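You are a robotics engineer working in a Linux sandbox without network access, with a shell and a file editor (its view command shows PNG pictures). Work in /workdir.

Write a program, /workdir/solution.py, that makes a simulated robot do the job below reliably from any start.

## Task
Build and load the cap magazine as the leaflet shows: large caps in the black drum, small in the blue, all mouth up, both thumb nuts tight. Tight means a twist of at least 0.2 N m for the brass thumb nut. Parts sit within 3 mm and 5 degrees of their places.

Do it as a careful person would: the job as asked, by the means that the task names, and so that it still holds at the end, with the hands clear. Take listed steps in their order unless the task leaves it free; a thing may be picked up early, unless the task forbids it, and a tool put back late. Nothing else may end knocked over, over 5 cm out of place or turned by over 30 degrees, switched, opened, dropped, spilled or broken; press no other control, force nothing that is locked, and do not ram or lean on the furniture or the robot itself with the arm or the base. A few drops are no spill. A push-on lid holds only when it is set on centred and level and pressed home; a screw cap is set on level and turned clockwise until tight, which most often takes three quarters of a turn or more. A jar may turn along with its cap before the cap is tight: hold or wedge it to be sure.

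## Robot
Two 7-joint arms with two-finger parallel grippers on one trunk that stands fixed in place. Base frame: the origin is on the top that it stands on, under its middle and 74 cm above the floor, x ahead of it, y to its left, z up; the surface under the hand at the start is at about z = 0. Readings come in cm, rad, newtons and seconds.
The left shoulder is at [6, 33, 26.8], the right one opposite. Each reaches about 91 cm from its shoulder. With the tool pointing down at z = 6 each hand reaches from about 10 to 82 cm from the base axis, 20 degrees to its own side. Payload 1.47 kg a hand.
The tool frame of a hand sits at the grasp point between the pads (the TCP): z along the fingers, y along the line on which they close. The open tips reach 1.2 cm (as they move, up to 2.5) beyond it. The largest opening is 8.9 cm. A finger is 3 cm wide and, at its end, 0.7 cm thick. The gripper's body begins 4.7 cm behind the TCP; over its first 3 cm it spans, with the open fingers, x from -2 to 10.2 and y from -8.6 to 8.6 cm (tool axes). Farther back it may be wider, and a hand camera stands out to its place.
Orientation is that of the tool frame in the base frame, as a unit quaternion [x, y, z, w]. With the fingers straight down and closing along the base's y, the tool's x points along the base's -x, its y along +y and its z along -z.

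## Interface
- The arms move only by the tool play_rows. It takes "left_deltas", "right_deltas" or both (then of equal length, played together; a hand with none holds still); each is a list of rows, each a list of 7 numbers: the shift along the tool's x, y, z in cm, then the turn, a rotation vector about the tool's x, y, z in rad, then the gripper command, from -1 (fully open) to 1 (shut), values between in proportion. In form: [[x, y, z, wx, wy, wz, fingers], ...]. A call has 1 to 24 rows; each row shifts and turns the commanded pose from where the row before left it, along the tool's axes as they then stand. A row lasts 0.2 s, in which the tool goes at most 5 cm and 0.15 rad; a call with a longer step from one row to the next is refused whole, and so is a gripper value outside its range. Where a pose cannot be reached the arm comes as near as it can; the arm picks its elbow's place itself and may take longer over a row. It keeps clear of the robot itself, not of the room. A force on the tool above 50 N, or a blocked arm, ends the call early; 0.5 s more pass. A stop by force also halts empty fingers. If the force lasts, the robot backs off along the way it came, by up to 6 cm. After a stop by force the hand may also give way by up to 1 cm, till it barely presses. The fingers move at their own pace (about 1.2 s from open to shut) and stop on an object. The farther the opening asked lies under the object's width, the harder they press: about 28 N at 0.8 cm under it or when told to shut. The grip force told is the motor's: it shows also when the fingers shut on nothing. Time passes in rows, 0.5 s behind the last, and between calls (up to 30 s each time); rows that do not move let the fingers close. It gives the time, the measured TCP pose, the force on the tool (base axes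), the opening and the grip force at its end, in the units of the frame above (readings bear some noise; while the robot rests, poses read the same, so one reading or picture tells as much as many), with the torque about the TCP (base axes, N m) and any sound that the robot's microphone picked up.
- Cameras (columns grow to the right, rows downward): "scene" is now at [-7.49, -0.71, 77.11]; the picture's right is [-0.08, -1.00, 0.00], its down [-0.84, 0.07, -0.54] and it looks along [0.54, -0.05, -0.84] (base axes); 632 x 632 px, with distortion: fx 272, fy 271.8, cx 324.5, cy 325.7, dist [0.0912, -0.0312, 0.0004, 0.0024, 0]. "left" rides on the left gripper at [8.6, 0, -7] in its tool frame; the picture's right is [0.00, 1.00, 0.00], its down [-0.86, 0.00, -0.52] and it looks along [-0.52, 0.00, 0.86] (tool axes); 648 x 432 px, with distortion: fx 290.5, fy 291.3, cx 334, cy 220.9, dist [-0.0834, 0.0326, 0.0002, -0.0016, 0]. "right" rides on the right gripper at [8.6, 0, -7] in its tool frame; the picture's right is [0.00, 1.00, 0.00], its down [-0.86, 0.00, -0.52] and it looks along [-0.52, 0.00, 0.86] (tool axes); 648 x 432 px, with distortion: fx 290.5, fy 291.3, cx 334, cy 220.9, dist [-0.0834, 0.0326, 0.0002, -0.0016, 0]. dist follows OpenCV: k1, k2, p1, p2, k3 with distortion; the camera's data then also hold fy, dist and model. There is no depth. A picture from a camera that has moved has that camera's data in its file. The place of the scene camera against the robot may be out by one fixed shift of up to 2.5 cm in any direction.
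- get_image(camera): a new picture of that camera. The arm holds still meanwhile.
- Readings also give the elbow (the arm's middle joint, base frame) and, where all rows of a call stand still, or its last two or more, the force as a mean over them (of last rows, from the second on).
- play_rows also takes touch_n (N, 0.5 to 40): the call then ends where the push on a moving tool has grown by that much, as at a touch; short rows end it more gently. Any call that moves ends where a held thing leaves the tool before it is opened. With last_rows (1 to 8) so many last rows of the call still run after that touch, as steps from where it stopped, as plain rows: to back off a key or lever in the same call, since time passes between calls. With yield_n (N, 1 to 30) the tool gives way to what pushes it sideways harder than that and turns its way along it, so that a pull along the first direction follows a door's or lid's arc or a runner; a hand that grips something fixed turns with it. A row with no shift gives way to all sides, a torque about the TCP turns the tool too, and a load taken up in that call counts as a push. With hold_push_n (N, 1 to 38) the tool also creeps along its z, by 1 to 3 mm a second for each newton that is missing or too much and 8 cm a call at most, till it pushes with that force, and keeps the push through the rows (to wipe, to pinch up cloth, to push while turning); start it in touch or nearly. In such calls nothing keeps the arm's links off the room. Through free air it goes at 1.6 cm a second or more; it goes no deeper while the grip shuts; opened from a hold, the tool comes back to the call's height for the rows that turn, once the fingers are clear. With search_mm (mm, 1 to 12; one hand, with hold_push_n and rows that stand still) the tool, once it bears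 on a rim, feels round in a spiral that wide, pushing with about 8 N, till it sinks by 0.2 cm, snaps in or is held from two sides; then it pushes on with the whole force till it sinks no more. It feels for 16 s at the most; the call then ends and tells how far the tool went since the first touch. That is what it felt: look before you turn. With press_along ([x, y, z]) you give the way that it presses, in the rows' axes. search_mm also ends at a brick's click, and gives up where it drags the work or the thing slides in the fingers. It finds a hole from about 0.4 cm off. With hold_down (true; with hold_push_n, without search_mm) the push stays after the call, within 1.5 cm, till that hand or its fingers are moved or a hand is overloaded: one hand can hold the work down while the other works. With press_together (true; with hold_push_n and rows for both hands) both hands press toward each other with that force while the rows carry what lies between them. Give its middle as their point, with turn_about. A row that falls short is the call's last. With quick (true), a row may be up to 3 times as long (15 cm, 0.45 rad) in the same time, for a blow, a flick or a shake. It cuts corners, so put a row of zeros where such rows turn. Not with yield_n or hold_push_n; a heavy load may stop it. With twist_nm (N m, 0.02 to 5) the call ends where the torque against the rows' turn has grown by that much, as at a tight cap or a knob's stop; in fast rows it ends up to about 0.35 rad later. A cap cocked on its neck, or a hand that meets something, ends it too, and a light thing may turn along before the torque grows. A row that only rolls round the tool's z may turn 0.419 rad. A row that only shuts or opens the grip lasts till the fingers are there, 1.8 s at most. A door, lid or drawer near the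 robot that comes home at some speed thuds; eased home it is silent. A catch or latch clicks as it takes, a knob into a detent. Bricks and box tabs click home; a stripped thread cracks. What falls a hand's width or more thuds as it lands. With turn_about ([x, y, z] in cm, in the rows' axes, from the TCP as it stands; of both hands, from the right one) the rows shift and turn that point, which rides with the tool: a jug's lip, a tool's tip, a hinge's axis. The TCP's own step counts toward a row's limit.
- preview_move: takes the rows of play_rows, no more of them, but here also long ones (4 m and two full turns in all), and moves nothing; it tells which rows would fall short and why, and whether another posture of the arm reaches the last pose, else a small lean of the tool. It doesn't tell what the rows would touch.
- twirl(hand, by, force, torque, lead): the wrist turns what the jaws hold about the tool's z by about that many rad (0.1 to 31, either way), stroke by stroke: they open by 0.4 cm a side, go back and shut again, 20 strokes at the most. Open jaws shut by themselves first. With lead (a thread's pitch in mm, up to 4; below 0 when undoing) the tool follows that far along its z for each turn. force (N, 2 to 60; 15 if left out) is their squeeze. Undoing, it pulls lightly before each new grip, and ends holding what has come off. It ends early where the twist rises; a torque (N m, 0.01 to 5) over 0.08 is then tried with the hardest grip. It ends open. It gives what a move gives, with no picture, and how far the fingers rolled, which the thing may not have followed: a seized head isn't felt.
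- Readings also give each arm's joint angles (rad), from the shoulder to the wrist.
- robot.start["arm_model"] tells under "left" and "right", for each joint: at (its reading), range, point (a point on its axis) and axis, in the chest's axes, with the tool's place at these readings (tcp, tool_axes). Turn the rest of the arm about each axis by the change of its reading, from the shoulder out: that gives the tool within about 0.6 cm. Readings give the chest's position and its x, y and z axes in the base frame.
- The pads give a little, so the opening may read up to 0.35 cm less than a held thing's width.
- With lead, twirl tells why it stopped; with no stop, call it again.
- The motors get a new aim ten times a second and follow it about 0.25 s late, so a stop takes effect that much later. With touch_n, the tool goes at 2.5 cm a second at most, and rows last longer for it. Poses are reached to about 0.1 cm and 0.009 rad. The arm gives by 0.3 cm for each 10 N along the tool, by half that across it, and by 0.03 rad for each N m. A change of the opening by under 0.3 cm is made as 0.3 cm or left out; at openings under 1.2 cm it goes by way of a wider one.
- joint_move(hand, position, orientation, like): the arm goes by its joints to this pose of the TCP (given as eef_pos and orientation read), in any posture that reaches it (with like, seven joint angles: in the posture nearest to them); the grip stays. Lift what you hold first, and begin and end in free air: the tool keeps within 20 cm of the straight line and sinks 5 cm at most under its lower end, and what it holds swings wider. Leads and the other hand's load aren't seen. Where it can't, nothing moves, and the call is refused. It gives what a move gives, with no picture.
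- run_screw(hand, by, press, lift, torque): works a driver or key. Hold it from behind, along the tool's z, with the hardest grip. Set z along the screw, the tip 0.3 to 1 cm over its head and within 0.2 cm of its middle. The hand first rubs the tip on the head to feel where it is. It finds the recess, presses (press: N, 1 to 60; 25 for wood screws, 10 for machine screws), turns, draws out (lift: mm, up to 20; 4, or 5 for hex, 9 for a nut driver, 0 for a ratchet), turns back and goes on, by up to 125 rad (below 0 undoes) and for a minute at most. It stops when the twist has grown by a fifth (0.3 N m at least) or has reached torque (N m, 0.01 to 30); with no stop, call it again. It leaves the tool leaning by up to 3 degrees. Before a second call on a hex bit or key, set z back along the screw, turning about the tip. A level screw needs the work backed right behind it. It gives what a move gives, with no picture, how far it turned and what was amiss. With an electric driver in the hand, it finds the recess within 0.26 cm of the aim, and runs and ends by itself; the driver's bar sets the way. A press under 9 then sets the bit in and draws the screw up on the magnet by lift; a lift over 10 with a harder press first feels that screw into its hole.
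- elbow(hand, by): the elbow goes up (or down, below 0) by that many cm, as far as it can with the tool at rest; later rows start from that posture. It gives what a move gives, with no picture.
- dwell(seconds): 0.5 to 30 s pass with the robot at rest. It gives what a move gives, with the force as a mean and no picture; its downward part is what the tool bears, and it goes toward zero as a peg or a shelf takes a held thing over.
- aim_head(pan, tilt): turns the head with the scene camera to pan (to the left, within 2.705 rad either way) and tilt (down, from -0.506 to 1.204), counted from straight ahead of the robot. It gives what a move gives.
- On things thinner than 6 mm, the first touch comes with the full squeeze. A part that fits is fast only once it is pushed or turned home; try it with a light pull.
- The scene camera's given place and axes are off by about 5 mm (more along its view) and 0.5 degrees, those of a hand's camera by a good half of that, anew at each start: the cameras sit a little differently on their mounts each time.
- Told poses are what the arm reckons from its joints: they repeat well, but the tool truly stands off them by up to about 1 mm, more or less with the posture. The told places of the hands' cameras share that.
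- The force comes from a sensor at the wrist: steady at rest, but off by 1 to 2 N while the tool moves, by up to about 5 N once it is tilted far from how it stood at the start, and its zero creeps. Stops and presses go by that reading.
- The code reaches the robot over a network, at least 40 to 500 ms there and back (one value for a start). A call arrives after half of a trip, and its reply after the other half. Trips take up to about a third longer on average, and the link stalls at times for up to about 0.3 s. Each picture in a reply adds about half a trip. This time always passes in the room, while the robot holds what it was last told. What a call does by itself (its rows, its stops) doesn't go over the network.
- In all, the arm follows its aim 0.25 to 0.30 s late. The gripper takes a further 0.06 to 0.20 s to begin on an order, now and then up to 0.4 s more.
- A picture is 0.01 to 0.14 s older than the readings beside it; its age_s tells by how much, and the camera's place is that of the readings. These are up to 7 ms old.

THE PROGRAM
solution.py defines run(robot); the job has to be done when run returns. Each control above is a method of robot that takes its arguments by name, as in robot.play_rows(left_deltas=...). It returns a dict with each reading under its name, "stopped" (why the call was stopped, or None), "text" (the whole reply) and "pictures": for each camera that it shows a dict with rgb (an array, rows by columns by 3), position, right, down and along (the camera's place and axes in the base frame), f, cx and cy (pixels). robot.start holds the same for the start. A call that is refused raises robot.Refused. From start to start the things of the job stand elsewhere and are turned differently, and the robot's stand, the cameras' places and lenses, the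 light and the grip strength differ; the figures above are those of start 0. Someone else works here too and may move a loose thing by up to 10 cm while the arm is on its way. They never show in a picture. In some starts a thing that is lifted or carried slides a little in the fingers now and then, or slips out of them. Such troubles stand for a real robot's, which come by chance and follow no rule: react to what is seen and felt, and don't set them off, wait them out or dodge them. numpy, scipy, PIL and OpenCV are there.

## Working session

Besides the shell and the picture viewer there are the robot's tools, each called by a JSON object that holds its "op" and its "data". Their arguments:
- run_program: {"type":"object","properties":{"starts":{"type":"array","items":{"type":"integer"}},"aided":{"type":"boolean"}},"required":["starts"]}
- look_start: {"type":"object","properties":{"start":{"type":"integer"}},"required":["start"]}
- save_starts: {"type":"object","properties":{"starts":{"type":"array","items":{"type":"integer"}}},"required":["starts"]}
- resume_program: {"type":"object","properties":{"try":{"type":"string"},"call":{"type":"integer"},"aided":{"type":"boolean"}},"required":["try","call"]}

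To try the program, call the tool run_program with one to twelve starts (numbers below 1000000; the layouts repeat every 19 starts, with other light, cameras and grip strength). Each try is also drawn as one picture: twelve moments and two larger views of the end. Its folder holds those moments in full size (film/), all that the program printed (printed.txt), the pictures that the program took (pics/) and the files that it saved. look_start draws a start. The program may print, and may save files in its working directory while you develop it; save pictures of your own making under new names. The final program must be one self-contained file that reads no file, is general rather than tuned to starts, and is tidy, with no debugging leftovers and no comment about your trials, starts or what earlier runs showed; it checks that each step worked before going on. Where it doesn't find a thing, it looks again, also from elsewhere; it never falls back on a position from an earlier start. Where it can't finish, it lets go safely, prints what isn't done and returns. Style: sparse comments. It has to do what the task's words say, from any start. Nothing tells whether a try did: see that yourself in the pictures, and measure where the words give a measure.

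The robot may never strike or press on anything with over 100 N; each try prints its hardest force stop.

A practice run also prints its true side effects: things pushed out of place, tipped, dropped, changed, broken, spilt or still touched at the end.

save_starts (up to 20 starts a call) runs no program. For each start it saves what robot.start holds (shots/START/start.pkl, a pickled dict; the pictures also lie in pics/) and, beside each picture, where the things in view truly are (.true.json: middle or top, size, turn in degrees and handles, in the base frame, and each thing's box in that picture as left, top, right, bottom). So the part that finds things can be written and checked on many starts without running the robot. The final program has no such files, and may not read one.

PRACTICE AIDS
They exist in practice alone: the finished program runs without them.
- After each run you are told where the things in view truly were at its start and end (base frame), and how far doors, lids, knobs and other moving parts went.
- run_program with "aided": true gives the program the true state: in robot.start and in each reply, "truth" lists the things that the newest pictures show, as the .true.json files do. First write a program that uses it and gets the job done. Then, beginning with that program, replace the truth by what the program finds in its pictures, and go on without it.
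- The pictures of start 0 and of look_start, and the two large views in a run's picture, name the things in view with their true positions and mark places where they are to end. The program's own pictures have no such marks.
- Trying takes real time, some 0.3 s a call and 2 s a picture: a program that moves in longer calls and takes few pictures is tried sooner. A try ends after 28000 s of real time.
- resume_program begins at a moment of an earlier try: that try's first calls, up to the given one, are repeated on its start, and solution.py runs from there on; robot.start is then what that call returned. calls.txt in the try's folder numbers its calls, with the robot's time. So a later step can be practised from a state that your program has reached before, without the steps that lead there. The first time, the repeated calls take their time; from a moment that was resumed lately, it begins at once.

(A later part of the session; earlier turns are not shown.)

```bash
cd /workdir && cat src/e_arm.py src/f_table.py src/g_moves.py
```

```text
# The robot.

SHOULDERS = {"left": np.array([6.0, 33.0, 26.8]), "right": np.array([6.0, -33.0, 26.8])}
JOINT_LOW = np.array([-1.4, -1.25, -1.0, -0.5, -2.6, 0.3, -2.85])
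JOINT_HIGH = np.array([2.9, 1.9, 1.0, 3.1, 2.6, 2.5, 2.85])
CAMERA = np.array([8.6, 0.0, -7.0])
OPEN = 8.8
PAD = 1.5
# Prisms: x, y, yaw, half x, half y, corner radius, bottom, top.
MAST = np.array([(0, 0, 0, 0, 0, 5.2, 0, 5.5), (-2, 0, 0, 8.8, 2, 0.9, 5, 11), (-1.5, 0, 0, 1, 0, 2.7, 5, 24),
                 (-5, 0, 0, 2, 0, 3, 24, 46), (-8, 0, 0, 2, 0, 3.5, 46, 70), (-8, 0, 0, 2, 3, 7, 68, 90)], float)
COLUMNS = np.array([(x, y, 0, 0, 0, *size) for x, y, _ in SHOULDERS.values()
                    for size in ((6.4, 0, 1.5), (5.3, 0, 17), (7.5, 17, 34))], float)
KEEP_OUT = np.vstack([MAST, COLUMNS, [(x, y, 0, 0, 0, 7.2, 0, 3) for x, y, _ in SHOULDERS.values()]])


class Trouble(Exception):
    """A step went wrong in a way that another attempt may put right."""


class Refusal(Trouble):
    """The robot would not do what was asked, and has not moved."""


def unhindered(stopped):
    if stopped:
        raise Trouble(stopped)


def hand_down(yaw=0.0, tilt=0.0):
    """Fingers down; the camera is toward the robot at yaw 0 and sinks as the tilt grows."""
    return yawed(yaw) @ pitched(np.pi - np.asarray(tilt, float))


def tip_length(width):
    return np.interp(width, (2.2, 3.1, 4.4, 6.7, 8.9), (2.51, 2.47, 2.35, 1.96, 1.22))


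def finger_clouds(width):
    """Convex pieces of the gripper that its own camera sees, in the tool frame."""
    half, tip = width / 2, tip_length(width)
    clouds = [box((-2.1, 2.1), (-4.4, 4.4), (-4.9, -7))]
    for s in (-1, 1):
        clouds += [box((-PAD, PAD), (s * half, s * (half + 0.65)), (tip, tip - 4.3)),
                   box((-1, 1), (s * half, s * (half + 1.2)), (tip - 1.2, tip - 4.3)),
                   np.r_[box((-PAD, PAD), (s * half, s * (half + 1.6)), (tip - 3.9, tip - 5.3)),
                         box((-PAD, PAD), (s * 1.2, s * 3), (-6.5,))],
                   np.r_[box((-0.8, 0.8), (s * half, s * (half + 1.6)), (tip - 4.4,)),
                         box((-0.8, 0.8), (s * (0.75 * half + 5.1),), (-4.2 - 0.1 * width, -5.4))]]
    return clouds


def hand_balls(width):
    """Points and balls (x, y, z, radius) that cover the hand, in the tool frame."""
    half, tip = width / 2, tip_length(width)
    side = [(x, y, tip - z, 0) for x, y, z in box(np.linspace(-PAD, PAD, 5), (half, half + 0.65), (0, 0.9))]
    side += [(x, y, tip - z, 0) for x, y, z in box((-PAD, PAD), (half, half + 0.65), (1.8, 2.8, 3.8))]
    side += [(x, half + 1.2, tip - z, 0) for x in (-1, 0, 1) for z in (1.1, 2.4)]
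    side += [(x, half + 0.7, tip - 4.7, 1.0) for x in (-0.6, 0.6)]
    side += [(0, half + 2.3, -4.3, 1.1), (0, 0.75 * half + 4.1, -5.3, 1.1), (0, 2.3, -7, 2.4), (0, 1.2, -10.5, 3.2),
             (0, 1, -14, 3.8), (0, 4.6, -15, 1.6), (-1.1, 3.9, -5.5, 1), (1.1, 3.9, -5.5, 1), (-5.3, 1.3, -8.3, 0.4)]
    middle = [(0, 0, -7, 2.3), (9.4, 0, -8.3, 2.0), (6.3, 0, -11, 1.2), (-3.8, 0, -9.9, 2.0), (0, 0, -18, 4.2),
              (0, 0, -22.5, 4.6), (0, 0, -27, 5.0)]
    return np.array(side + [(x, -y, z, r) for x, y, z, r in side] + middle)


def posture(side, poses):
    """Joint angles with the elbow up, and their slack (below 0 if out of reach)."""
    shoulder, along = SHOULDERS[side], poses[..., :3, 2]
    upper, fore = np.hypot(5.25, 29.3), np.hypot(7.75, 34.25)
    flange = place_of(poses) - 24.7 * along - shoulder
    crank = unit(cross(cross(UP, place_of(poses) - shoulder), -along))
    for _ in range(8):
        wrist = flange - 7.6 * crank
        span, out = np.linalg.norm(wrist, axis=-1), unit(wrist * (1, 1, 0))
        lean = np.arctan2(dot(wrist, out), wrist[..., 2])
        first = lean - np.arccos(np.clip((upper ** 2 + span ** 2 - fore ** 2) / (2 * upper * span), -1, 1))
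        second = lean + np.arccos(np.clip((fore ** 2 + span ** 2 - upper ** 2) / (2 * fore * span), -1, 1))
        second = second + np.arctan2(7.75, 34.25)
        forearm = out * np.sin(second)[..., None] + UP * np.cos(second)[..., None]
        across = cross(UP, out)
        hinge = unit(cross(forearm, along))
        hinge = hinge * np.sign(dot(hinge, across))[..., None]
        crank = cross(along, hinge)

    def angle(a, b, axis):
        return np.arctan2(dot(cross(a, b), axis), dot(a, b))

    sign = -1 if side == "left" else 1
    lift = first - np.arctan2(5.25, 29.3)
    joints = np.stack([sign * np.arctan2(out[..., 1], out[..., 0]), lift, 0 * lift, second - lift,
                       sign * angle(across, hinge, forearm), angle(forearm, along, hinge),
                       sign * angle(crank, poses[..., :3, 0], along)], -1)
    room = np.minimum(upper + fore - 0.8 - span, dot(flange, out) - 10)
    room = np.where(np.linalg.norm(flange - 7.6 * crank - wrist, axis=-1) < 0.2, room, -1)
    return joints, np.minimum(room / 4, np.minimum(joints - JOINT_LOW, JOINT_HIGH - joints).min(-1) / 0.3)


def placed_balls(poses, balls):
    centres = carried(poses, balls[:, :3])
    return np.concatenate([centres, np.broadcast_to(balls[:, 3:], centres.shape[:-1] + (1,))], -1)


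def clearance(balls, prisms, within=5.0):
    """Least gap between each set of balls and any of the prisms, as far as it is within a distance."""
    sets = balls.reshape(-1, *balls.shape[-2:])
    low = (sets[..., :3] - sets[..., 3:]).min(0, initial=np.inf)[:, None] - within
    high = (sets[..., :3] + sets[..., 3:]).max(0, initial=-np.inf)[:, None] + within
    reach = (np.hypot(prisms[:, 3], prisms[:, 4]) + prisms[:, 5])[:, None]
    near = (low < np.c_[prisms[:, :2] + reach, prisms[:, 7]]) & (high > np.c_[prisms[:, :2] - reach, prisms[:, 6]])
    ball, prism = np.nonzero(near.all(-1))
    x, y, yaw, half_x, half_y, corner, bottom, top = prisms[prism].astype(np.float32).T
    at_x, at_y, at_z, radius = np.moveaxis(balls.astype(np.float32), -1, 0)[..., ball]
    dx, dy = at_x - x, at_y - y
    u, v = abs(dx * np.cos(yaw) + dy * np.sin(yaw)) - half_x, abs(dy * np.cos(yaw) - dx * np.sin(yaw)) - half_y

    def outside(a, b):
        return np.hypot(np.maximum(a, 0), np.maximum(b, 0)) + np.minimum(np.maximum(a, b), 0)

    return (outside(outside(u, v) - corner, np.maximum(at_z - top, bottom - at_z)) - radius).min(-1, initial=within)


def line(start, end, stride, spin=None):
    """Evenly spaced poses after start up to end; spin is the turn about the vertical, which may be the long way."""
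    spin = wrap(yaw_of(end) - yaw_of(start)) if spin is None else spin
    rest = turn_of(np.linalg.inv(start) @ yawed(-spin) @ end)
    shift = place_of(end) - place_of(start)
    count = max(np.linalg.norm(shift) / stride, (abs(spin) + np.linalg.norm(rest)) / min(0.14, 0.04 * stride + 0.01))
    share = np.linspace(0, 1, int(count) + 2)[1:]
    poses = yawed(share * spin) @ start @ frame(turn=np.outer(share, rest))
    poses[:, :3, 3] = place_of(start) + np.outer(share, shift)
    return poses


class Arm:
    def __init__(self, robot, side, readings):
        self.robot, self.side, self.readings = robot, side, readings
        self.model = {key: np.array(value, float) for key, value in robot.start["arm_model"][side].items()}
        self.tool = frame(self.model["tcp"], Rotation.from_matrix(self.model["tool_axes"].T).as_rotvec())
        self.offset = self.mount = np.eye(4)
        self.opening = OPEN

    @property
    def pose(self):
        turn = Rotation.from_quat(self.readings[self.side + "_orientation"]).as_rotvec()
        return self.offset @ frame(self.readings[self.side + "_eef_pos"], turn)

    @property
    def width(self):
        return self.readings[self.side + "_width"]

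    @property
    def joints(self):
        return np.array(self.readings[self.side + "_joint angles"])

    @property
    def holds(self):
        return self.width > self.opening + 0.35

    def call(self, control, **arguments):
        try:
            reply = getattr(self.robot, control)(**arguments)
        except self.robot.Refused as refusal:
            raise Refusal(f"{control} was refused: {refusal}") from refusal
        self.readings.update(reply)
        return reply.get("stopped")

    def rows(self, poses):
        steps = np.linalg.inv(np.concatenate([[self.pose], poses[:-1]])) @ poses
        fingers = np.clip(1 - (self.opening + 0.04) / 4.44, -1, 1)
        return np.c_[place_of(steps), turn_of(steps), np.full(len(steps), fingers)].round(6).tolist()

    def follow(self, poses, **options):
        """Plays rows through the poses; gives the reason if that was stopped."""
        rows = self.rows(poses)
        for first in range(0, len(rows), 24):
            stopped = self.call("play_rows", **{self.side + "_deltas": rows[first:first + 24]}, **options)
            if stopped:
                return stopped
        return None

    def reaches(self, goal):
        """Whether the robot will let the tool go straight to a pose."""
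        preview = self.robot.preview_move(**{self.side + "_deltas": self.rows(goal[None])})
        return "fall short" not in preview["text"]

    def slide(self, goal, stride=3.0, **options):
        return self.follow(line(self.pose, goal, stride), **options)

    def lower(self, goal, stride, **options):
        """Comes straight down to a pose; gives the height by which it stays short."""
        drop = self.pose[2, 3] - goal[2, 3]
        self.follow(raised(goal, np.linspace(drop, 0, int(abs(drop) / stride) + 2)[1:]), **options)
        return self.pose[2, 3] - goal[2, 3]

    def feel(self, width_mm, force):
        down = -self.pose[2, :3]
        self.follow(self.pose[None], hold_push_n=force, search_mm=width_mm, press_along=down.tolist())

    def open(self, opening):
        if abs(opening - self.width) > 0.3:
            self.grip(opening)
        self.opening = opening

    def grip(self, opening):
        self.opening = opening
        self.follow(self.pose[None])

    def swing(self, goal):
        return self.call("joint_move", hand=self.side, position=(place_of(goal) - place_of(self.offset)).tolist(),
                         orientation=Rotation.from_matrix(goal[:3, :3]).as_quat().tolist(),
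                         like=posture(self.side, goal)[0].tolist())

    def chain(self, joints):
        """For joint angles: a point on each joint's axis, the axes, and the tool's pose."""
        points, axes = self.model["point"], self.model["axis"]
        links = frame(points, (joints - self.model["at"])[..., None] * axes) @ frame(-points)
        moved = frame(SHOULDERS[self.side] * UP)
        for k in range(7):
            moved = links[..., k, :, :] = moved @ links[..., k, :, :]
        return carried(links, points[:, None])[..., 0, :], dot(links[..., :3, :3], axes[:, None]), moved @ self.tool

    def track(self, joints, poses):
        """The joint angles that rows through these poses bring about, or None if the arm can't follow."""
        path = []
        for pose in poses:
            for _ in range(2):
                points, axes, tool = self.chain(joints)
                error = np.r_[(place_of(pose) - place_of(tool)) / 100, turn_of(pose @ np.linalg.inv(tool))]
                lever = np.c_[cross(axes, place_of(tool) - points) / 100, axes]
                joints = joints + lever @ np.linalg.solve(lever.T @ lever + 1e-5 * np.eye(6), error)
            if abs(error).max() > 0.004 or (abs(joints - self.model["range"].T) < 0.08).any():
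                return None
            path.append(joints)

    def drift(self, joints, pose):
        """How far the upper arm has strayed from its usual posture."""
        return abs(joints - posture(self.side, pose)[0])[:3].max()

    def arc(self, joints, goal):
        """The joint angles along a swing to a pose, or None if that would stray too far to be allowed."""
        end, slack = posture(self.side, goal)
        path = np.linspace(joints, end, int(abs(end - joints).max() / 0.04) + 12)
        places = place_of(self.chain(path)[2])
        sag = places[[0, -1], 2].min() - places[:, 2].min()
        bulge = np.linalg.norm(places - np.linspace(places[0], places[-1], len(path)), axis=1).max()
        return path if slack > 0 and sag < 3.5 and bulge < 17 else None

    def balls(self, joints, width, load=()):
        """Balls that cover the arm, its hand and the points of a load."""
        points, axes, tool = self.chain(joints)
        upper, elbow, wrist = np.moveaxis(points, -2, 0)[2:5]
        outer, back, aside = np.moveaxis(axes, -2, 0)[3:6] * np.sign(SHOULDERS[self.side][1])
        links = [(upper, 5.5), (elbow, 5.5), (elbow + 6.3 * outer, 5.3), (wrist + 27 * back, 6),
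                 (wrist + 27 * back + 6 * outer, 5.3), (wrist + 18 * back, 5), (wrist + 9 * back + 4 * aside, 5.3),
                 (wrist + 6 * aside, 5), (wrist, 5.8)]
        links = np.stack([np.insert(centre, 3, radius, axis=-1) for centre, radius in links], -2)
        hand = np.vstack([hand_balls(width), np.insert(np.reshape(load, (-1, 3)), 3, 0, axis=1)])
        return np.concatenate([placed_balls(tool, hand), links], -2)

    def prisms(self, pose):
        """The arm in a pose, as an obstacle to the other one."""
        balls = [*self.balls(posture(self.side, pose)[0], OPEN), (*SHOULDERS[self.side], 7.5)]
        return np.array([(x, y, 0, 0, 0, r + 2, z - r - 1, z + r + 1) for x, y, z, r in balls if r > 1.5])

    def look(self):
        """A picture from the hand's camera, taken once the arm has come to rest."""
        for _ in range(3):
            before = place_of(self.pose)
            self.call("get_image", camera=self.side)
            if np.linalg.norm(place_of(self.pose) - before) < 0.22:
                break
        view = View(self.readings["pictures"][self.side])
        view.correct(self.offset, self.mount)
        view.hide([carried(self.pose, cloud) for cloud in finger_clouds(self.width)])
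        return view


# What is known about the table.

WALL = 47.0


def prisms_of(kind, pose):
    x, y, z = place_of(pose)
    if pose[2, 2] > 0.999:
        return [(x, y, yaw_of(pose), *solid[:3], -1, z + solid[3]) for solid in kind.solids]
    body = carried(pose, np.vstack([kind.body, kind.shell]))
    (x, y), sides, angle = cv2.minAreaRect(body[:, :2].astype(np.float32))
    corner = min(sides) / 4
    return [(x, y, np.radians(angle), *(np.divide(sides, 2) - corner), corner, -1, body[:, 2].max())]


def beside(spots, prisms):
    """The distance over the table from each spot to the nearest of the prisms."""
    flat = np.array(prisms, float).reshape(-1, 8) * (1, 1, 1, 1, 1, 1, 0, 0) + (0, 0, 0, 0, 0, 0, -99, 99)
    return clearance(np.insert(spots, 3, 0, axis=-1)[..., None, :], flat, 99.0)


class Table:
    def __init__(self, bench, leaflet):
        self.bench = bench
        self.leaflet = np.linalg.inv(bench) @ leaflet
        self.loose, self.seats = [], []
        self.spots = carried(bench, box(np.arange(-40, 45, 3.0), np.arange(-62, 63, 3.0), (0,)))
        self.bare = np.zeros(len(self.spots), bool)
< truncated lines 309-313 >
...e(box((0,), (-POST_OFFSET, POST_OFFSET), (0,)))

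    def lay_out(self, blue_end):
        """Works out the places of all parts, in the leaflet's order."""
        posts = self.posts[::int(blue_end)]
        self.seats = [Seat(kind, raised(post, BASE_TOP)) for kind, post in zip(DRUMS, posts)]
        for kind, floor, post in zip(CAPS, POCKET_FLOORS, posts):
            pockets = sorted(raised(post @ POCKETS, floor), key=lambda pocket: apart(pocket, self.bench).round(1))
            self.seats += [Seat(kind, pocket, mouth=BASE_TOP + DISC_TOP) for pocket in pockets]
        self.seats += [Seat(COVER, raised(self.bench, POST_TOP)), *[Seat(NUT, raised(p, NUT_FOOT)) for p in posts]]

    @property
    def mounted(self):
        return [seat for seat in self.seats if seat.filled]

    @property
    def covered(self):
        return any(seat.kind is COVER for seat in self.mounted)

    def like(self, kind):
        return [thing for thing in self.loose if thing.kind is kind]

    def missing(self, kinds, counts=lambda thing: True):
        things = [*filter(counts, self.loose), *self.mounted]
        return [kind for kind in kinds if sum(t.kind is kind for t in things) < kind.count]

    def furniture(self):
        def prism(pose, *size):
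            return (*place_of(pose)[:2], yaw_of(pose), *size)

        found = [*prisms_of(BASE, self.bench), prism(self.bench @ frame((WALL + 50, 0, 0)), 50, 200, 0, -1, 200)]
        for post in self.posts:
            found += [prism(post, 0, 0, 0.8, -1, POST_TOP), prism(post, 0, 0, 0.45, -1, STUD_TOP)]
        for share in np.arange(8) / 8:
            front = share * LEAFLET_LEAN
            step = self.bench @ self.leaflet @ frame(((front + LEAFLET_DEPTH) / 2, 0, 0))
            found.append(prism(step, (LEAFLET_DEPTH - front) / 2, 21.5, 0.7, -1, (share + 0.15) * LEAFLET_TOP))
        return np.array(found)

    def obstacles(self, without=None):
        things = [t for t in self.loose + self.mounted if t is not without]
        return np.vstack([self.furniture(), KEEP_OUT, *[prisms_of(t.kind, t.pose) for t in things]])

    def ledges(self):
        """The flat tops on which a dropped part may come to lie, highest first."""
        flat = [Thing(BASE, self.bench), *[t for t in self.loose + self.mounted if t.kind.period and t.upright]]
        return sorted((prisms_of(t.kind, t.pose)[0] for t in flat), key=lambda prism: -prism[-1])

    def floor_under(self, view, pixel):
        for ledge in self.ledges():
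            if beside(view.ground(pixel, ledge[-1] + 0.7), ledge) < 0.1:
                return ledge[-1]
        return None

    def absorb(self, view):
        """Brings the list of loose things up to date from a view."""
        view.hide([carried(self.bench @ self.leaflet, LEAFLET * (1, 1.03, 1.05))])
        view.hide([slab(hx + r - 0.3, hy + r - 0.3, r - 0.3, *np.linspace(low, high, 4)) + (x, y, 0)
                   for x, y, _, hx, hy, r, low, high in np.vstack([MAST[:4], COLUMNS])])
        exposed = (NUT,) if self.covered else CAPS
        view.hide([carried(seat.pose, seat.kind.body) for seat in self.mounted if seat.kind in exposed])
        whole, base = view.open.copy(), carried(self.bench, BASE.body)
        view.hide([base, *[carried(seat.pose, seat.kind.edges[0]) for seat in self.mounted]])
        view.grade()
        found = find_things(view, LOOSE, lambda pixel: 0.0)
        ledges = self.ledges()
        self.merge(view, [t for t in found if t.kind.period or beside(t.middle, ledges) > 0])
        self.note_seen(view)
        view.open = whole
        self.find_strays(view, view.shadow(base, 2))
        view.open = whole

    def find_strays(self, view, base):
        """Looks for the parts that are not on the table on top of the magazine and of other things."""
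        kinds = self.missing({seat.kind: None for seat in self.seats}, lambda thing: thing.on_table)
        if not kinds:
            return
        view.open = view.open.copy()
        for seat in self.seats:
            if seat.kind in kinds and seat.kind in CAPS and not seat.filled and sits(view, seat):
                seat.filled = True
                view.hide([carried(seat.pose, seat.kind.body)])
                self.loose = [thing for thing in self.loose if not self.same_place(thing, seat)]
            if seat.kind in kinds and seat.kind is NUT and not seat.filled:
                perched = Thing(NUT, raised(seat.pose, NUT_RUN))
                if gleams(view, NUT, perched.pose) and sits(view, perched):
                    view.hide([carried(perched.pose, NUT.body)])
                    self.merge(view, [perched])
            if seat.filled and seat.kind in DRUMS:
                base &= ~view.shadow(carried(seat.pose, seat.kind.body * (0.97, 0.97, 1)))
            if seat.filled and seat.kind.period:
                view.tints[seat.kind.tint][view.shadow(carried(seat.pose, seat.kind.body), 3)] = 0
        view.discount(base)
        if self.covered:
            view.tints["metal"] = view.tints["brass"]
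        else:
            view.hide([carried(post, POST) for post in self.posts])
        view.hide([carried(t.pose, t.kind.body) for t in self.loose if t.on_table and not t.kind.period])
        self.merge(view, find_things(view, kinds, lambda pixel: self.floor_under(view, pixel)))

    def merge(self, view, found):
        for old in list(self.loose):
            rivals = [new for new in found if self.same_place(old, new)]
            if rivals:
                new = max(rivals, key=lambda thing: thing.quality)
                moved = np.linalg.norm(old.middle - new.middle) > 0.8 and new.quality > 0.45
                if new.quality > 0.85 * old.quality or moved:
                    new.disturbed = old.disturbed or moved
                    self.loose.remove(old)
                else:
                    found = [thing for thing in found if thing is not new]
            elif self.is_gone(view, old):
                self.loose.remove(old)
        self.loose += found

    def note_seen(self, view):
        pixels = view.project(self.spots)
        sharp = np.linalg.norm(self.spots - place_of(view.eye), axis=1) < 50
        sharp &= (self.spots - place_of(view.eye)) @ view.eye[:3, 2] > 1
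        clear = cv2.erode(view.open, np.ones((15, 15)))
        self.unseen &= ~(sharp & (view.sample(clear, pixels) > 0.9))
        self.bare |= sharp & (view.sample(clear * view.tints["table"], pixels) > 0.6)

    @staticmethod
    def same_place(a, b):
        gap = np.linalg.norm((a.middle - b.middle)[:2])
        if a.kind is b.kind:
            return gap < 1.2 * a.kind.solids[0][2] + a.kind.solids[0][3] / 4 + 2 * a.kind.solids[0][0]
        return gap < 1.1

    @staticmethod
    def is_gone(view, thing):
        ray = thing.middle - place_of(view.eye)
        if np.linalg.norm(ray) > 50 or ray @ view.eye[:3, 2] < 3:
            return False
        area = view.shadow(carried(thing.pose, thing.kind.body)) & (view.open > 0)
        if area.sum() < 1.5 * (thing.kind.radius * view.scale(thing.middle)) ** 2:
            return False
        return view.tints[thing.kind.tint][area].mean() < 0.3

    def doubt(self, place, reach):
        """Has the table around a place looked at again."""
        self.unseen |= np.linalg.norm((self.spots - place)[:, :2], axis=1) < reach

    def forget(self, thing):
        if thing in self.loose:
            self.loose.remove(thing)
        self.doubt(thing.middle, 14)


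# Getting about.

SPINS = np.arange(24) * np.pi / 12
LIFT = 4.2


class Mover:
    """Moves one arm at a time over the table while the other one is parked."""

    def __init__(self, robot):
        self.robot = robot
        self.readings = dict(robot.start)
        self.arms = [Arm(robot, side, self.readings) for side in SHOULDERS]
        self.active = None
        self.table = None
        self.berths, self.troubles = {}, []

    def other(self, arm):
        return self.arms[1 - self.arms.index(arm)]

    @staticmethod
    def folded(arm, outward):
        bearing = outward * np.sign(SHOULDERS[arm.side][1])
        return frame(SHOULDERS[arm.side] * (1, 1, 0)) @ yawed(bearing) @ frame((31, 0, 39)) @ hand_down(np.pi)

    def parking(self, arm):
        """A pose in which an arm is out of the other's way, and the room that it takes there."""
        if arm not in self.berths:
            walls = np.vstack([self.table.furniture(), MAST])
            poses = [self.folded(arm, outward) for outward in (1.1, 0.5, 0.0)]
            pose = next((p for p in poses if self.gaps(arm, posture(arm.side, p)[0], OPEN, walls) > 4), poses[-1])
            self.berths[arm] = pose, arm.prisms(pose)
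        return self.berths[arm]

    def park(self):
        self.go(self.active, self.parking(self.active)[0])

    def use(self, arm):
        if self.active not in (arm, None):
            self.park()
        self.active = arm

    def obstacles(self, arm, without=None):
        return np.vstack([self.table.obstacles(without), self.parking(self.other(arm))[1]])

    @staticmethod
    def gaps(arm, joints, width, obstacles, load=(), skim=False):
        """The room around the arm at these joint angles; with skim, what it stays just above doesn't count."""
        balls = arm.balls(joints, width, load)
        lowest = balls[..., 2] - balls[..., 3]
        if skim:
            obstacles = obstacles[obstacles[:, 7] > lowest.min() - 0.08]
        return np.minimum(clearance(balls, obstacles), (lowest + (balls[..., 3] == 0)).min(-1))

    def strain(self, arm, poses, width, obstacles, rise=0.0):
        """What it costs to come straight down to each pose; infinite where that can't be done."""
        cost = np.zeros(len(poses))
        for lifted in {0.0, rise}:
            joints, slack = posture(arm.side, raised(poses, lifted))
            cost += np.where(slack > 0, 0.6 * (1 - np.clip(slack, 0, 1)) ** 2 + 6 * ramp(joints[:, 0], 1.2, 1.7), np.inf)
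            able = np.isfinite(cost)
            if able.any():
                gap = self.gaps(arm, joints[able], width, obstacles, skim=True)
                cost[able] += np.where(gap > 0.05, 4 * (1 - np.clip(gap / 0.9, 0, 1)) ** 2, np.inf)
        return cost

    def travel(self, arm, poses):
        """Roughly the seconds that it takes to get to each pose."""
        start = arm.pose if self.active in (arm, None) else self.parking(arm)[0]
        roll = abs(posture(arm.side, poses)[0][..., 6] - posture(arm.side, start)[0][6])
        change = 4.0 * (self.active not in (arm, None))
        return np.linalg.norm(place_of(poses) - place_of(start), axis=-1) / 25 + roll + change

    def ways(self, arm, start, goal, by_rows):
        """Lists of legs (end, spin) to try, the better ones first; a leg without a spin is a swing by the joints."""
        def level(pose, height):
            return raised(pose, max(0.0, height - pose[2, 3]))

        top = max(start[2, 3], goal[2, 3])
        heights = [0, *(top + np.array([0, 1.5, 3, 6, 10])), *[h for h in (24, 32, 39) if h > top + 12]]
        short = wrap(yaw_of(goal) - yaw_of(start))
        manners = [(short, short - 2 * np.pi * np.sign(short)), (None,)]
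        for spins in manners if by_rows else manners[::-1]:
            for height, spin in itertools.product(heights, spins):
                yield [(level(start, height), 0.0), (level(goal, height), spin), (goal, 0.0)]
        for bearing, height, first, last in itertools.product((0.0, -0.5), (39, 22), (0, 14, 30), (0, 14, 30)):
            hub = raised(self.folded(arm, bearing), height - 39)
            yield [(level(start, first), 0.0), (hub, None), (level(goal, last), None), (goal, 0.0)]

    def way(self, arm, goal, load, refused):
        """The legs (start, end, spin) of a way that is as clear as a margin asks, or else as its ends are."""
        obstacles, width = self.obstacles(arm), max(arm.width, arm.opening)
        ends = self.gaps(arm, np.array([arm.joints, posture(arm.side, goal)[0]]), width, obstacles, load).min()
        by_rows = dot(arm.pose[:3, 2], goal[:3, 2]) > 0.6 and (len(load) > 0 or self.travel(arm, goal) < 0.7)
        for share, way in itertools.product((1.0, 0.45), self.ways(arm, arm.pose, goal, by_rows)):
            legs, start, joints = [], arm.pose, arm.joints
            for end, spin in way:
                if np.allclose(start, end, atol=0.01):
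                    continue
                if spin is None and (len(refused) > 2 or any(np.allclose(end, to, atol=2) for to in refused)):
                    break
                path = arm.arc(joints, end) if spin is None else arm.track(joints, line(start, end, 1.2, spin))
                margin = min(share * (1.8 if spin is None else 1.1), ends - 0.15)
                if path is None or arm.drift(path[-1], end) > max(0.7, arm.drift(joints, start) + 0.15):
                    break
                if self.gaps(arm, path, width, obstacles, load).min() < margin:
                    break
                legs.append((start, end, spin))
                start, joints = end, path[-1]
            else:
                return legs
        raise Trouble("there is no free way")

    def go(self, arm, goal, load=(), refused=()):
        """Moves the tool, and the points of a load given in its frame, to a pose."""
        self.use(arm)
        for swings, legs in itertools.groupby(self.way(arm, goal, load, refused), lambda leg: leg[2] is None):
            if swings:
                for _, end, _ in legs:
                    try:
                        unhindered(arm.swing(end))
                    except Refusal:
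                        return self.go(arm, goal, load, (*refused, end))
            else:
                poses = np.concatenate([line(a, b, 3.5 if len(load) else 4.5, spin) for a, b, spin in legs])
                unhindered(arm.follow(np.concatenate([poses, poses[-1:]])))
        if np.linalg.norm(place_of(arm.pose) - place_of(goal)) > 1.0:
            raise Trouble("the arm fell short")

    def lookout(self, arms, target, distance, roll=None):
        """An arm and its pose for looking down at a target from a distance."""
        options = []
        for arm, tilt in itertools.product(arms, (-0.35, 0.0, -0.6, 0.3)):
            poses = frame(target) @ hand_down(SPINS, tilt) @ frame(-CAMERA - distance * np.array([-0.45, 0, 0.89]))
            cost = self.strain(arm, poses, OPEN, self.obstacles(arm)) + 2.5 * abs(tilt + 0.3)
            joints = posture(arm.side, poses)[0]
            cost += 5 * (self.gaps(arm, joints, OPEN, self.obstacles(arm)) < 2.5)
            if roll is None:
                cost += 0.3 * self.travel(arm, poses)
            else:
                cost += 3 * abs(joints[:, 6] - roll)
            options.append((cost.min(), arm, poses[cost.argmin()]))
        cost, arm, pose = min(options, key=lambda option: option[0])
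        if not np.isfinite(cost):
            raise Trouble("there is no place to look from")
        return arm, pose
```

```bash
cd /workdir && sed -n 25,36p src/f_table.py; cat src/h_survey.py src/i_handle.py
```

```text
    def __init__(self, bench, leaflet):
        self.bench = bench
        self.leaflet = np.linalg.inv(bench) @ leaflet
        self.loose, self.seats = [], []
        self.spots = carried(bench, box(np.arange(-40, 45, 3.0), np.arange(-62, 63, 3.0), (0,)))
        self.bare = np.zeros(len(self.spots), bool)
        self.unseen = np.ones(len(self.spots), bool)

    @property
    def posts(self):
        return self.bench @ frame(box((0,), (-POST_OFFSET, POST_OFFSET), (0,)))


# Getting to know the table.

class Surveyor(Mover):

    def fold_arms(self):
        for arm in self.arms:
            goal = self.folded(arm, 0.0)
            try:
                arm.swing(goal)
            except Refusal:
                arm.slide(frame(place_of(goal)) @ hand_down(yaw_of(arm.pose)), 4.5)
                arm.swing(goal)

    def find_bench(self):
        for aim in (None, (0.0, 1.0), (0.5, 0.9), (-0.5, 0.9), (0.0, 0.7)):
            if aim:
                self.robot.aim_head(pan=aim[0], tilt=aim[1])
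            view = View(self.robot.get_image(camera="scene")["pictures"]["scene"])
            view.grade()
            base = find_base(view)
            found = None if base is None else find_leaflet(view, base)
            if found:
                return Table(*found)
        raise Trouble("the base and the leaflet are not to be seen")

    def calibrate_cameras(self):
        """Looks at the base's screws with each hand from several sides; gives the views."""
        table, views, sights = self.table, [], []
        arms = sorted(self.arms, key=lambda a: -np.linalg.norm(SHOULDERS[a.side] - place_of(table.bench)))
        self.active = arms[1]
        for arm in arms:
            good = 0
            for roll, distance in ((2.2, 27), (0.0, 22), (-2.2, 30), (-1.1, 24), (1.1, 24), (0.0, 32)):
                view = self.view_of([arm], place_of(table.bench), distance, roll)
                if view is None:
                    continue
                orange = ramp(view.colour[..., 0] - view.colour[..., 2], 0.3, 0.9)
                ways = np.vstack([slides(2.5, 0.05), (0, 0, 0.6, 0, 0, 0)])
                bench, score, _ = view.fit(table.bench, [BASE.body], ways, orange)
                screws = find_screws(view, bench) if score > 0.35 else []
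                sights += [(arm.side, view, index, view.project(place)) for index, place in screws]
                views.append((arm, view))
                good += len(screws) > 2
                if screws:
                    table.bench = raised(bench, -bench[2, 3])
                if good == 3:
                    break
            if good < 2:
                raise Trouble(f"the {arm.side} camera does not see the base's screws")
        table.bench, fixes, error = calibrate(sights, table.bench)
        if error > 0.8:
            raise Trouble("the cameras do not agree on the base")
        for arm, view in views:
            arm.offset, arm.mount = fixes[arm.side]
            view.correct(arm.offset, arm.mount)
        return [view for _, view in views]

    def read_labels(self, views):
        """The sign of the base's y at the end that the blue label marks."""
        blue = np.zeros(len(LABELS))
        for view, (index, label) in itertools.product(views, enumerate(LABELS)):
            pixels = view.project(carried(self.table.bench, label + box((-0.3, 0, 0.3), np.linspace(-1, 1, 7), (0,))))
            colour = view.sample(view.colour, pixels)
            blue[index] += ((colour[:, 2] - colour[:, 0] > 0.5) * view.sample(view.open, pixels)).sum()
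        if blue.max() < 5:
            raise Trouble("the labels on the base are not to be seen")
        return np.sign(LABELS[blue.argmax(), 1])

    def view_of(self, arms, target, distance, roll=None):
        """A picture of a place from a distance, or None if no hand gets there."""
        try:
            arm, pose = self.lookout(arms, target, distance, roll)
            self.use(arm)
            arm.open(OPEN)
            self.go(arm, pose)
        except Trouble as trouble:
            self.troubles.append(str(trouble))
            return None
        return arm.look()

    def search(self, kinds, around, looks):
        """Looks over the parts of the table not seen yet, nearest first, until no thing of these kinds is missing."""
        table = self.table
        table.unseen &= beside(table.spots, table.furniture()) > 1.5
        table.unseen &= clearance(np.insert(table.spots, 3, 0, axis=1)[:, None], np.vstack([MAST, COLUMNS])) > 1.5
        for _ in range(looks):
            if not table.missing(kinds) or not table.unseen.any():
                break
            spots = table.spots[table.unseen]
            crowd = (np.linalg.norm(spots[:, None] - spots, axis=-1) < 12).sum(1)
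            first = spots[(np.linalg.norm((spots - around)[:, :2], axis=1) - 3 * np.sqrt(crowd)).argmin()]
            table.unseen &= np.linalg.norm(table.spots - first, axis=1) > 4
            view = self.view_of(self.arms, first, 33)
            if view:
                table.absorb(view)

    def locate(self, seat, near):
        """Looks from several sides for a drum or the cover, which may have fallen onto something or into its seat."""
        table, kind = self.table, seat.kind
        for _ in range(2):
            views = list(filter(None, (self.view_of([self.active], near, 25, roll) for roll in (-1.8, 0.0, 1.8))))
            if len(views) < 2:
                return
            for view in views:
                table.absorb(view)
            thing = find_leaning(views, kind, near)
            if thing.quality > 0.5 and apart(thing.pose, frame(near)) < 7:
                break
            near = place_of(thing.pose) * (1, 1, 0)
        if thing.quality > 0.5:
            seat.filled = abs(thing.pose - seat.pose)[:3, 2:].max() < 0.25 and any(sits(view, seat) for view in views)
            table.loose = [other for other in table.loose if other.kind is not kind] + [thing] * (not seat.filled)

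    def seek(self, seat):
        """Looks for the parts for a seat whose place is not known; tells whether any is to be had."""
        table, kind, near = self.table, seat.kind, place_of(self.active.pose) * (1, 1, 0)
        if kind.period and table.missing([kind]):
            self.locate(seat, near)
        base = place_of(table.bench)
        for target, distance, roll in ((near, 24, None), (base, 24, -1.6), (near, 30, 0.0), (base, 24, 1.6)):
            view = table.missing([kind]) and self.view_of([self.active], target, distance, roll)
            if view:
                table.absorb(view)
        self.search([kind], near, 4)
        if table.missing([kind]) and not table.like(kind):
            table.doubt(near, 200)
            self.search([kind], near, 24)
        return bool(table.like(kind)) or not table.missing([kind])

    def survey(self):
        self.fold_arms()
        self.table = table = self.find_bench()
        views = self.calibrate_cameras()
        for view in views:
            table.absorb(view)
        self.search(LOOSE, carried(table.bench, [(-8, 0, 0)])[0], 14)
        table.lay_out(self.read_labels(views))
        for thing in table.loose:
            thing.disturbed = False


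# Taking and setting down.

TILTS = (0.0, -0.2, 0.2, -0.4, 0.4, -0.55, 0.55, -0.7, 0.7, -0.85)
SPARE = 0.9
# On a lying part's footing: the grip from which a quarter turn stands it up.
STAND_UP = frame((0.55, 0, 0.1)) @ hand_down(0.0, -1.08) @ frame((PAD, 0, -tip_length(0)))


def grasps(floor, width, tilt, shift=0.0, bite=0.25):
    """Tool poses over the origin, one for each spin: the tips are lowest at floor, and bite higher at the origin."""
    offset = shift + np.sign(tilt) * max(0.0, PAD - bite / max(np.tan(abs(tilt)), 0.01))
    height = floor + (PAD - abs(offset)) * np.sin(abs(tilt))
    return frame(height * UP) @ hand_down(SPINS, tilt) @ frame((-offset, 0, -tip_length(width)))


def footing(kind, poses, level=0.0):
    """Level frames under the middle of a part, with x the way that it leans."""
    middles = carried(poses, [(0, 0, kind.height / 2)])[..., 0, :]
    return frame(middles * (1, 1, 0) + level * UP) @ yawed(np.arctan2(poses[..., 1, 2], poses[..., 0, 2]))


def rescues(thing):
    """Ways to take a thing that can't go straight to its seat: cost, tool poses, width."""
    kind, rise = thing.kind, thing.pose[2, 2]
    if kind.period:
        for tilt in TILTS[:5]:
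            poses = thing.pose @ grasps(kind.floor, kind.width, tilt)
            yield 5 + 4 * abs(tilt), poses[abs(poses[:, 2, 1]) < 0.15], kind.width
        return
    foot, middle = footing(kind, thing.pose, thing.bottom), thing.middle[2] - thing.bottom
    floors, turns = (max(0.15, middle - 0.8), middle - 0.3, middle + 0.25), [(slice(None), 0.0)]
    if abs(rise) < 0.5:
        yield 1, (foot @ STAND_UP)[None], kind.width
        floors, turns = floors[:2], [(sorted({k, 12 - k, 12 + k, -k % 24}), SPINS[k]) for k in (0, 6, 2, 4)]
    stances = [(0.0, shift) for shift in (0.0, -0.8, 0.8, -1.15, 1.15)] + [(tilt, 0.0) for tilt in TILTS[1:]]
    for floor, (spins, turn), (tilt, shift) in itertools.product(floors, turns, stances):
        width = kind.width * np.cos(turn) + kind.height * np.sin(turn)
        width += (rise > 0.5) * kind.height / 2 * np.sqrt(max(0.0, 1 - rise ** 2))
        cost = 8 + 6 * floor + 2 * abs(tilt) + abs(shift) + np.sin(turn) + 3 * np.sin(2 * turn)
        poses = foot @ grasps(floor, width, tilt, shift, 0.9 if rise > 0.5 else 0.25)[spins]
        yield cost + 6 * (rise < -0.5 and -0.8 < tilt < 0.5), poses, width


def squeezed(kind, pose, width):
    """A part's pose in the tool frame once the pads have centred it and, by its sides, turned it into their plane."""
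    middle, axis = Thing(kind, pose).middle, pose[:3, 2]
    normal = cross(axis, unit(axis * (1, 0, 1)))
    turn = unit(normal) * np.arcsin(min(1.0, abs(axis[1]))) * (abs(width - kind.width) < 0.2)
    return frame(middle * (1, 0, 1), turn) @ frame(-middle) @ pose


@dataclass(eq=False)
class Plan:
    cost: float
    arm: Arm
    grasp: np.ndarray
    width: float
    end: np.ndarray = None      # the thing's pose in its seat; without one it goes to a free spot


class Handler(Surveyor):

    def __init__(self, robot):
        super().__init__(robot)
        self.load = None        # what the hand holds, with its pose in the tool frame
        self.retreat = None     # where the hand came down from
        self.tried = []

    def effort(self, arm, thing, picks, width):
        """What it costs to take a thing by each of these tool poses."""
        cost = self.strain(arm, picks, width + SPARE, self.obstacles(arm, thing), LIFT)
        for tried in self.tried:
            cost += 4 * (abs((picks - tried) * (2, 2, 2, 1)).max((1, 2)) < 0.8)
        return cost + 0.2 * self.travel(arm, raised(picks, LIFT))

    def plan_move(self, thing, goal, tilts, hover):
        """The easiest way to take a thing that stands on the table and put it at a goal, or None."""
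        kind, best = thing.kind, None
        steps = np.arange(len(SPINS))
        fitting = (steps[:, None] - steps) % max(1, round(kind.period / SPINS[1])) == 0
        for tilt, arm in itertools.product(tilts, self.arms):
            if best and best.cost < 4 * abs(tilt):
                break
            holds = grasps(kind.floor, kind.width, tilt)
            picks, puts = thing.pose @ holds, goal @ holds
            take = self.effort(arm, thing, picks, kind.width) + 1.5 * (kind is COVER) * np.sin(SPINS) ** 2
            if np.isfinite(take).any():
                put = self.strain(arm, puts, kind.width + SPARE, self.obstacles(arm, thing), hover)
                roll = posture(arm.side, picks)[0][:, 6, None] - posture(arm.side, puts)[0][:, 6]
                cost = np.where(fitting, take[:, None] + put + 0.35 * abs(roll) + 4 * abs(tilt), np.inf)
                i, j = np.unravel_index(cost.argmin(), cost.shape)
                if cost[i, j] < (best.cost if best else np.inf):
                    best = Plan(cost[i, j], arm, picks[i], kind.width, goal @ yawed(SPINS[j] - SPINS[i]))
        return best

    def plan_rescue(self, thing):
        best = None
        for (bias, picks, width), arm in itertools.product(rescues(thing), self.arms):
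            if best is None or bias < best.cost:
                cost = bias + self.effort(arm, thing, picks, width)
                if cost.min() < (best.cost if best else np.inf):
                    best = Plan(cost.min(), arm, picks[cost.argmin()], width)
        return best

    def examine(self, arm, thing):
        """Looks at a thing from close by and gives it anew, measured finely."""
        view = arm.look()
        if thing.on_table or not thing.kind.period:
            thing.quality = 0.0
            self.table.absorb(view)
        found = min(self.table.like(thing.kind), key=lambda t: apart(t.pose, thing.pose), default=None)
        if found is not None and apart(found.pose, thing.pose) < 3:
            guesses = (found, thing) if self.table.same_place(found, thing) else (found,)
            pose, score = max((refine(view, guess) for guess in guesses), key=lambda fit: fit[1])
            if score > found.kind.clear:
                found.pose, found.quality = pose, score
            if score > found.kind.clear or found.quality > 0 and not (found.upright and found.on_table):
                return found
            self.table.forget(found)
        self.table.forget(thing)
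        raise Trouble(f"the {thing.kind.name} is not where it was")

    def approach(self, thing, plan, planner):
        """Brings a hand over a thing, ready to take it."""
        for _ in range(4):
            arm = plan.arm
            self.use(arm)
            arm.open(plan.width + SPARE)
            self.go(arm, raised(plan.grasp, LIFT))
            thing = self.examine(arm, thing)
            plan = planner(thing)
            if plan is None:
                break
            near = self.travel(arm, raised(plan.grasp, LIFT)) < (0.5 if plan.end is not None else 0.2)
            if plan.arm is arm and near and dot(arm.pose[:3, 2], plan.grasp[:3, 2]) > 0.95:
                return thing, plan
        raise Trouble(f"there is no way to take the {thing.kind.name}")

    def pinch(self, arm, thing, grasp, width):
        """Comes down around a thing and closes the fingers; gives the height by which the hand stayed short."""
        kind = thing.kind
        arm.open(width + SPARE)
        tips = carried(grasp, box((-PAD, PAD), (0,), (tip_length(width),)))[:, 2].min()
        self.go(arm, raised(grasp, carried(thing.pose, kind.body)[:, 2].max() + 0.8 - tips))
        if not arm.reaches(grasp):
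            raise Trouble(f"the {kind.name} is too near the robot")
        self.retreat, thing.disturbed = raised(grasp, LIFT + 0.8 * (not thing.on_table)), True
        short = arm.lower(grasp, 0.5, touch_n=5)
        if short > 0.5:
            raise Trouble(f"the fingers met something at the {kind.name}")
        arm.grip((kind.width if thing.upright else min(kind.width, kind.height)) - SPARE)
        return short

    def steady(self, arm, cap, floor, yaw):
        """Pinches a cap crosswise to a grasp at this yaw and lets go again, which rights it if it leans."""
        width = cap.kind.width + 0.3
        spot = frame(place_of(cap.pose)) @ yawed(yaw)
        picks = np.concatenate([spot @ grasps(floor, width, tilt)[[6, 18]] for tilt in TILTS[:7]])
        cost = self.effort(arm, cap, picks, width) + 4 * abs(picks[:, 2, 0])
        if np.isfinite(cost).any():
            self.pinch(arm, cap, picks[cost.argmin()], width)
            self.release(arm)

    def take(self, thing, plan, planner):
        try:
            thing, plan = self.approach(thing, plan, planner)
        finally:
            self.tried.append(plan.grasp)
        arm, kind = plan.arm, thing.kind
        if plan.end is not None and kind in CAPS and thing.disturbed:
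            self.steady(arm, thing, kind.floor, yaw_of(plan.grasp))
        short = self.pinch(arm, thing, plan.grasp, plan.width)
        if not arm.holds or plan.end is not None and (short > 0.3 or abs(arm.width + 0.04 - kind.width) > 0.2):
            arm.grip(plan.width + SPARE)
            raise Trouble(f"the fingers did not close well on a {kind.name}")
        self.table.loose.remove(thing)
        self.load = Thing(kind, squeezed(kind, np.linalg.inv(arm.pose) @ thing.pose, arm.width))
        return plan

    def back_off(self, arm):
        retreat, self.retreat = self.retreat, None
        unhindered(arm.slide(raised(arm.pose, retreat[2, 3] - arm.pose[2, 3]), 1.5))

    def check_load(self, arm):
        if not arm.holds:
            raise Trouble(f"the {self.load.kind.name} has left the fingers")

    def lift(self, arm):
        self.back_off(arm)
        self.check_load(arm)

    def carry(self, arm, goal):
        load = self.load
        self.go(arm, goal @ np.linalg.inv(load.pose), carried(load.pose, load.kind.shell))
        self.check_load(arm)
        self.retreat = arm.pose

    def release(self, arm):
        if arm.holds:
            arm.grip(arm.width + SPARE)
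        self.load, self.retreat = None, raised(arm.pose, LIFT + 0.5)
        self.back_off(arm)

    def free_place(self, arm, tilt):
        """A pose on the table for the load with the tool at a tilt, or None; lying, it must be fit to be stood up."""
        kind, table = self.load.kind, self.table
        held = Thing(kind, hand_down(0.0, tilt) @ self.load.pose)
        rest = frame(-held.middle * (1, 1, 0) - held.bottom * UP) @ held.pose
        spots = table.spots[table.bare & (apart(frame(table.spots), table.bench) < 36)]
        spots = spots[beside(spots, table.obstacles()) > kind.solids[0][2] + 2]
        ends = (frame(spots)[:, None] @ yawed(SPINS) @ rest).reshape(-1, 4, 4)
        tools, onward = ends @ np.linalg.inv(self.load.pose), footing(kind, ends) @ STAND_UP
        lying = abs(rest[2, 2]) < 0.5
        cost = 0.3 * self.travel(arm, tools) + 0.05 * apart(ends, table.bench)
        cost[posture(arm.side, tools)[1] < 0] = np.inf
        if lying:
            cost += 9 * (np.max([posture(side, onward)[1] for side in SHOULDERS], axis=0) < 0.4)
        for tried in self.tried:
            cost += 2 * (apart(ends, tried) < 3)
        best = np.argsort(cost)[:500]
        room = beside(carried(ends[best], kind.shell[::3]), table.obstacles()).min(-1, initial=99)
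        cost = cost[best] + self.strain(arm, tools[best], arm.width + SPARE, self.obstacles(arm), LIFT)
        cost += np.where(room > 1, 6 / np.maximum(room, 1), np.inf)
        if lying:
            cost += np.min([np.minimum(12, self.strain(hand, onward[best], 4.0, self.obstacles(hand), LIFT)
                                       + 2 * (hand is not arm)) for hand in self.arms], axis=0)
        return ends[best[cost.argmin()]] if np.isfinite(cost).any() else None

    def set_down(self, arm):
        """Puts the load on a free spot of the table: upright if the grip allows that, or else lying."""
        x, y, z = self.load.pose[:3, 2]
        upright, present = np.arctan2(-x, -z), np.arcsin(-arm.pose[2, 0])
        tilts = (upright, wrap(upright + np.pi / 2, np.pi), present) if abs(y) < 0.2 else (present,)
        places = (self.free_place(arm, tilt) for tilt in tilts if abs(tilt) < 1.2)
        end = next((place for place in places if place is not None), None)
        if end is None:
            raise Trouble(f"there is no room for the {self.load.kind.name}")
        self.carry(arm, raised(end, LIFT))
        goal = end @ np.linalg.inv(self.load.pose)
        if not arm.slide(raised(goal, 1.6), 1.0, touch_n=4):
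            arm.lower(raised(goal, -0.3), 0.25, touch_n=3)
        self.table.loose.append(Thing(self.load.kind, end, 0.0))
        self.release(arm)
        self.table.absorb(arm.look())

    def tidy(self):
        """After a mishap: gets the hand clear, and puts down what it still holds."""
        arm = self.active
        if self.load and not arm.holds:
            self.load = None
            self.table.doubt(place_of(arm.pose), 14)
        if arm.holds and not self.load:
            arm.grip(arm.width + SPARE)
        if self.retreat is not None:
            self.back_off(arm)
        if self.load:
            self.set_down(arm)
```

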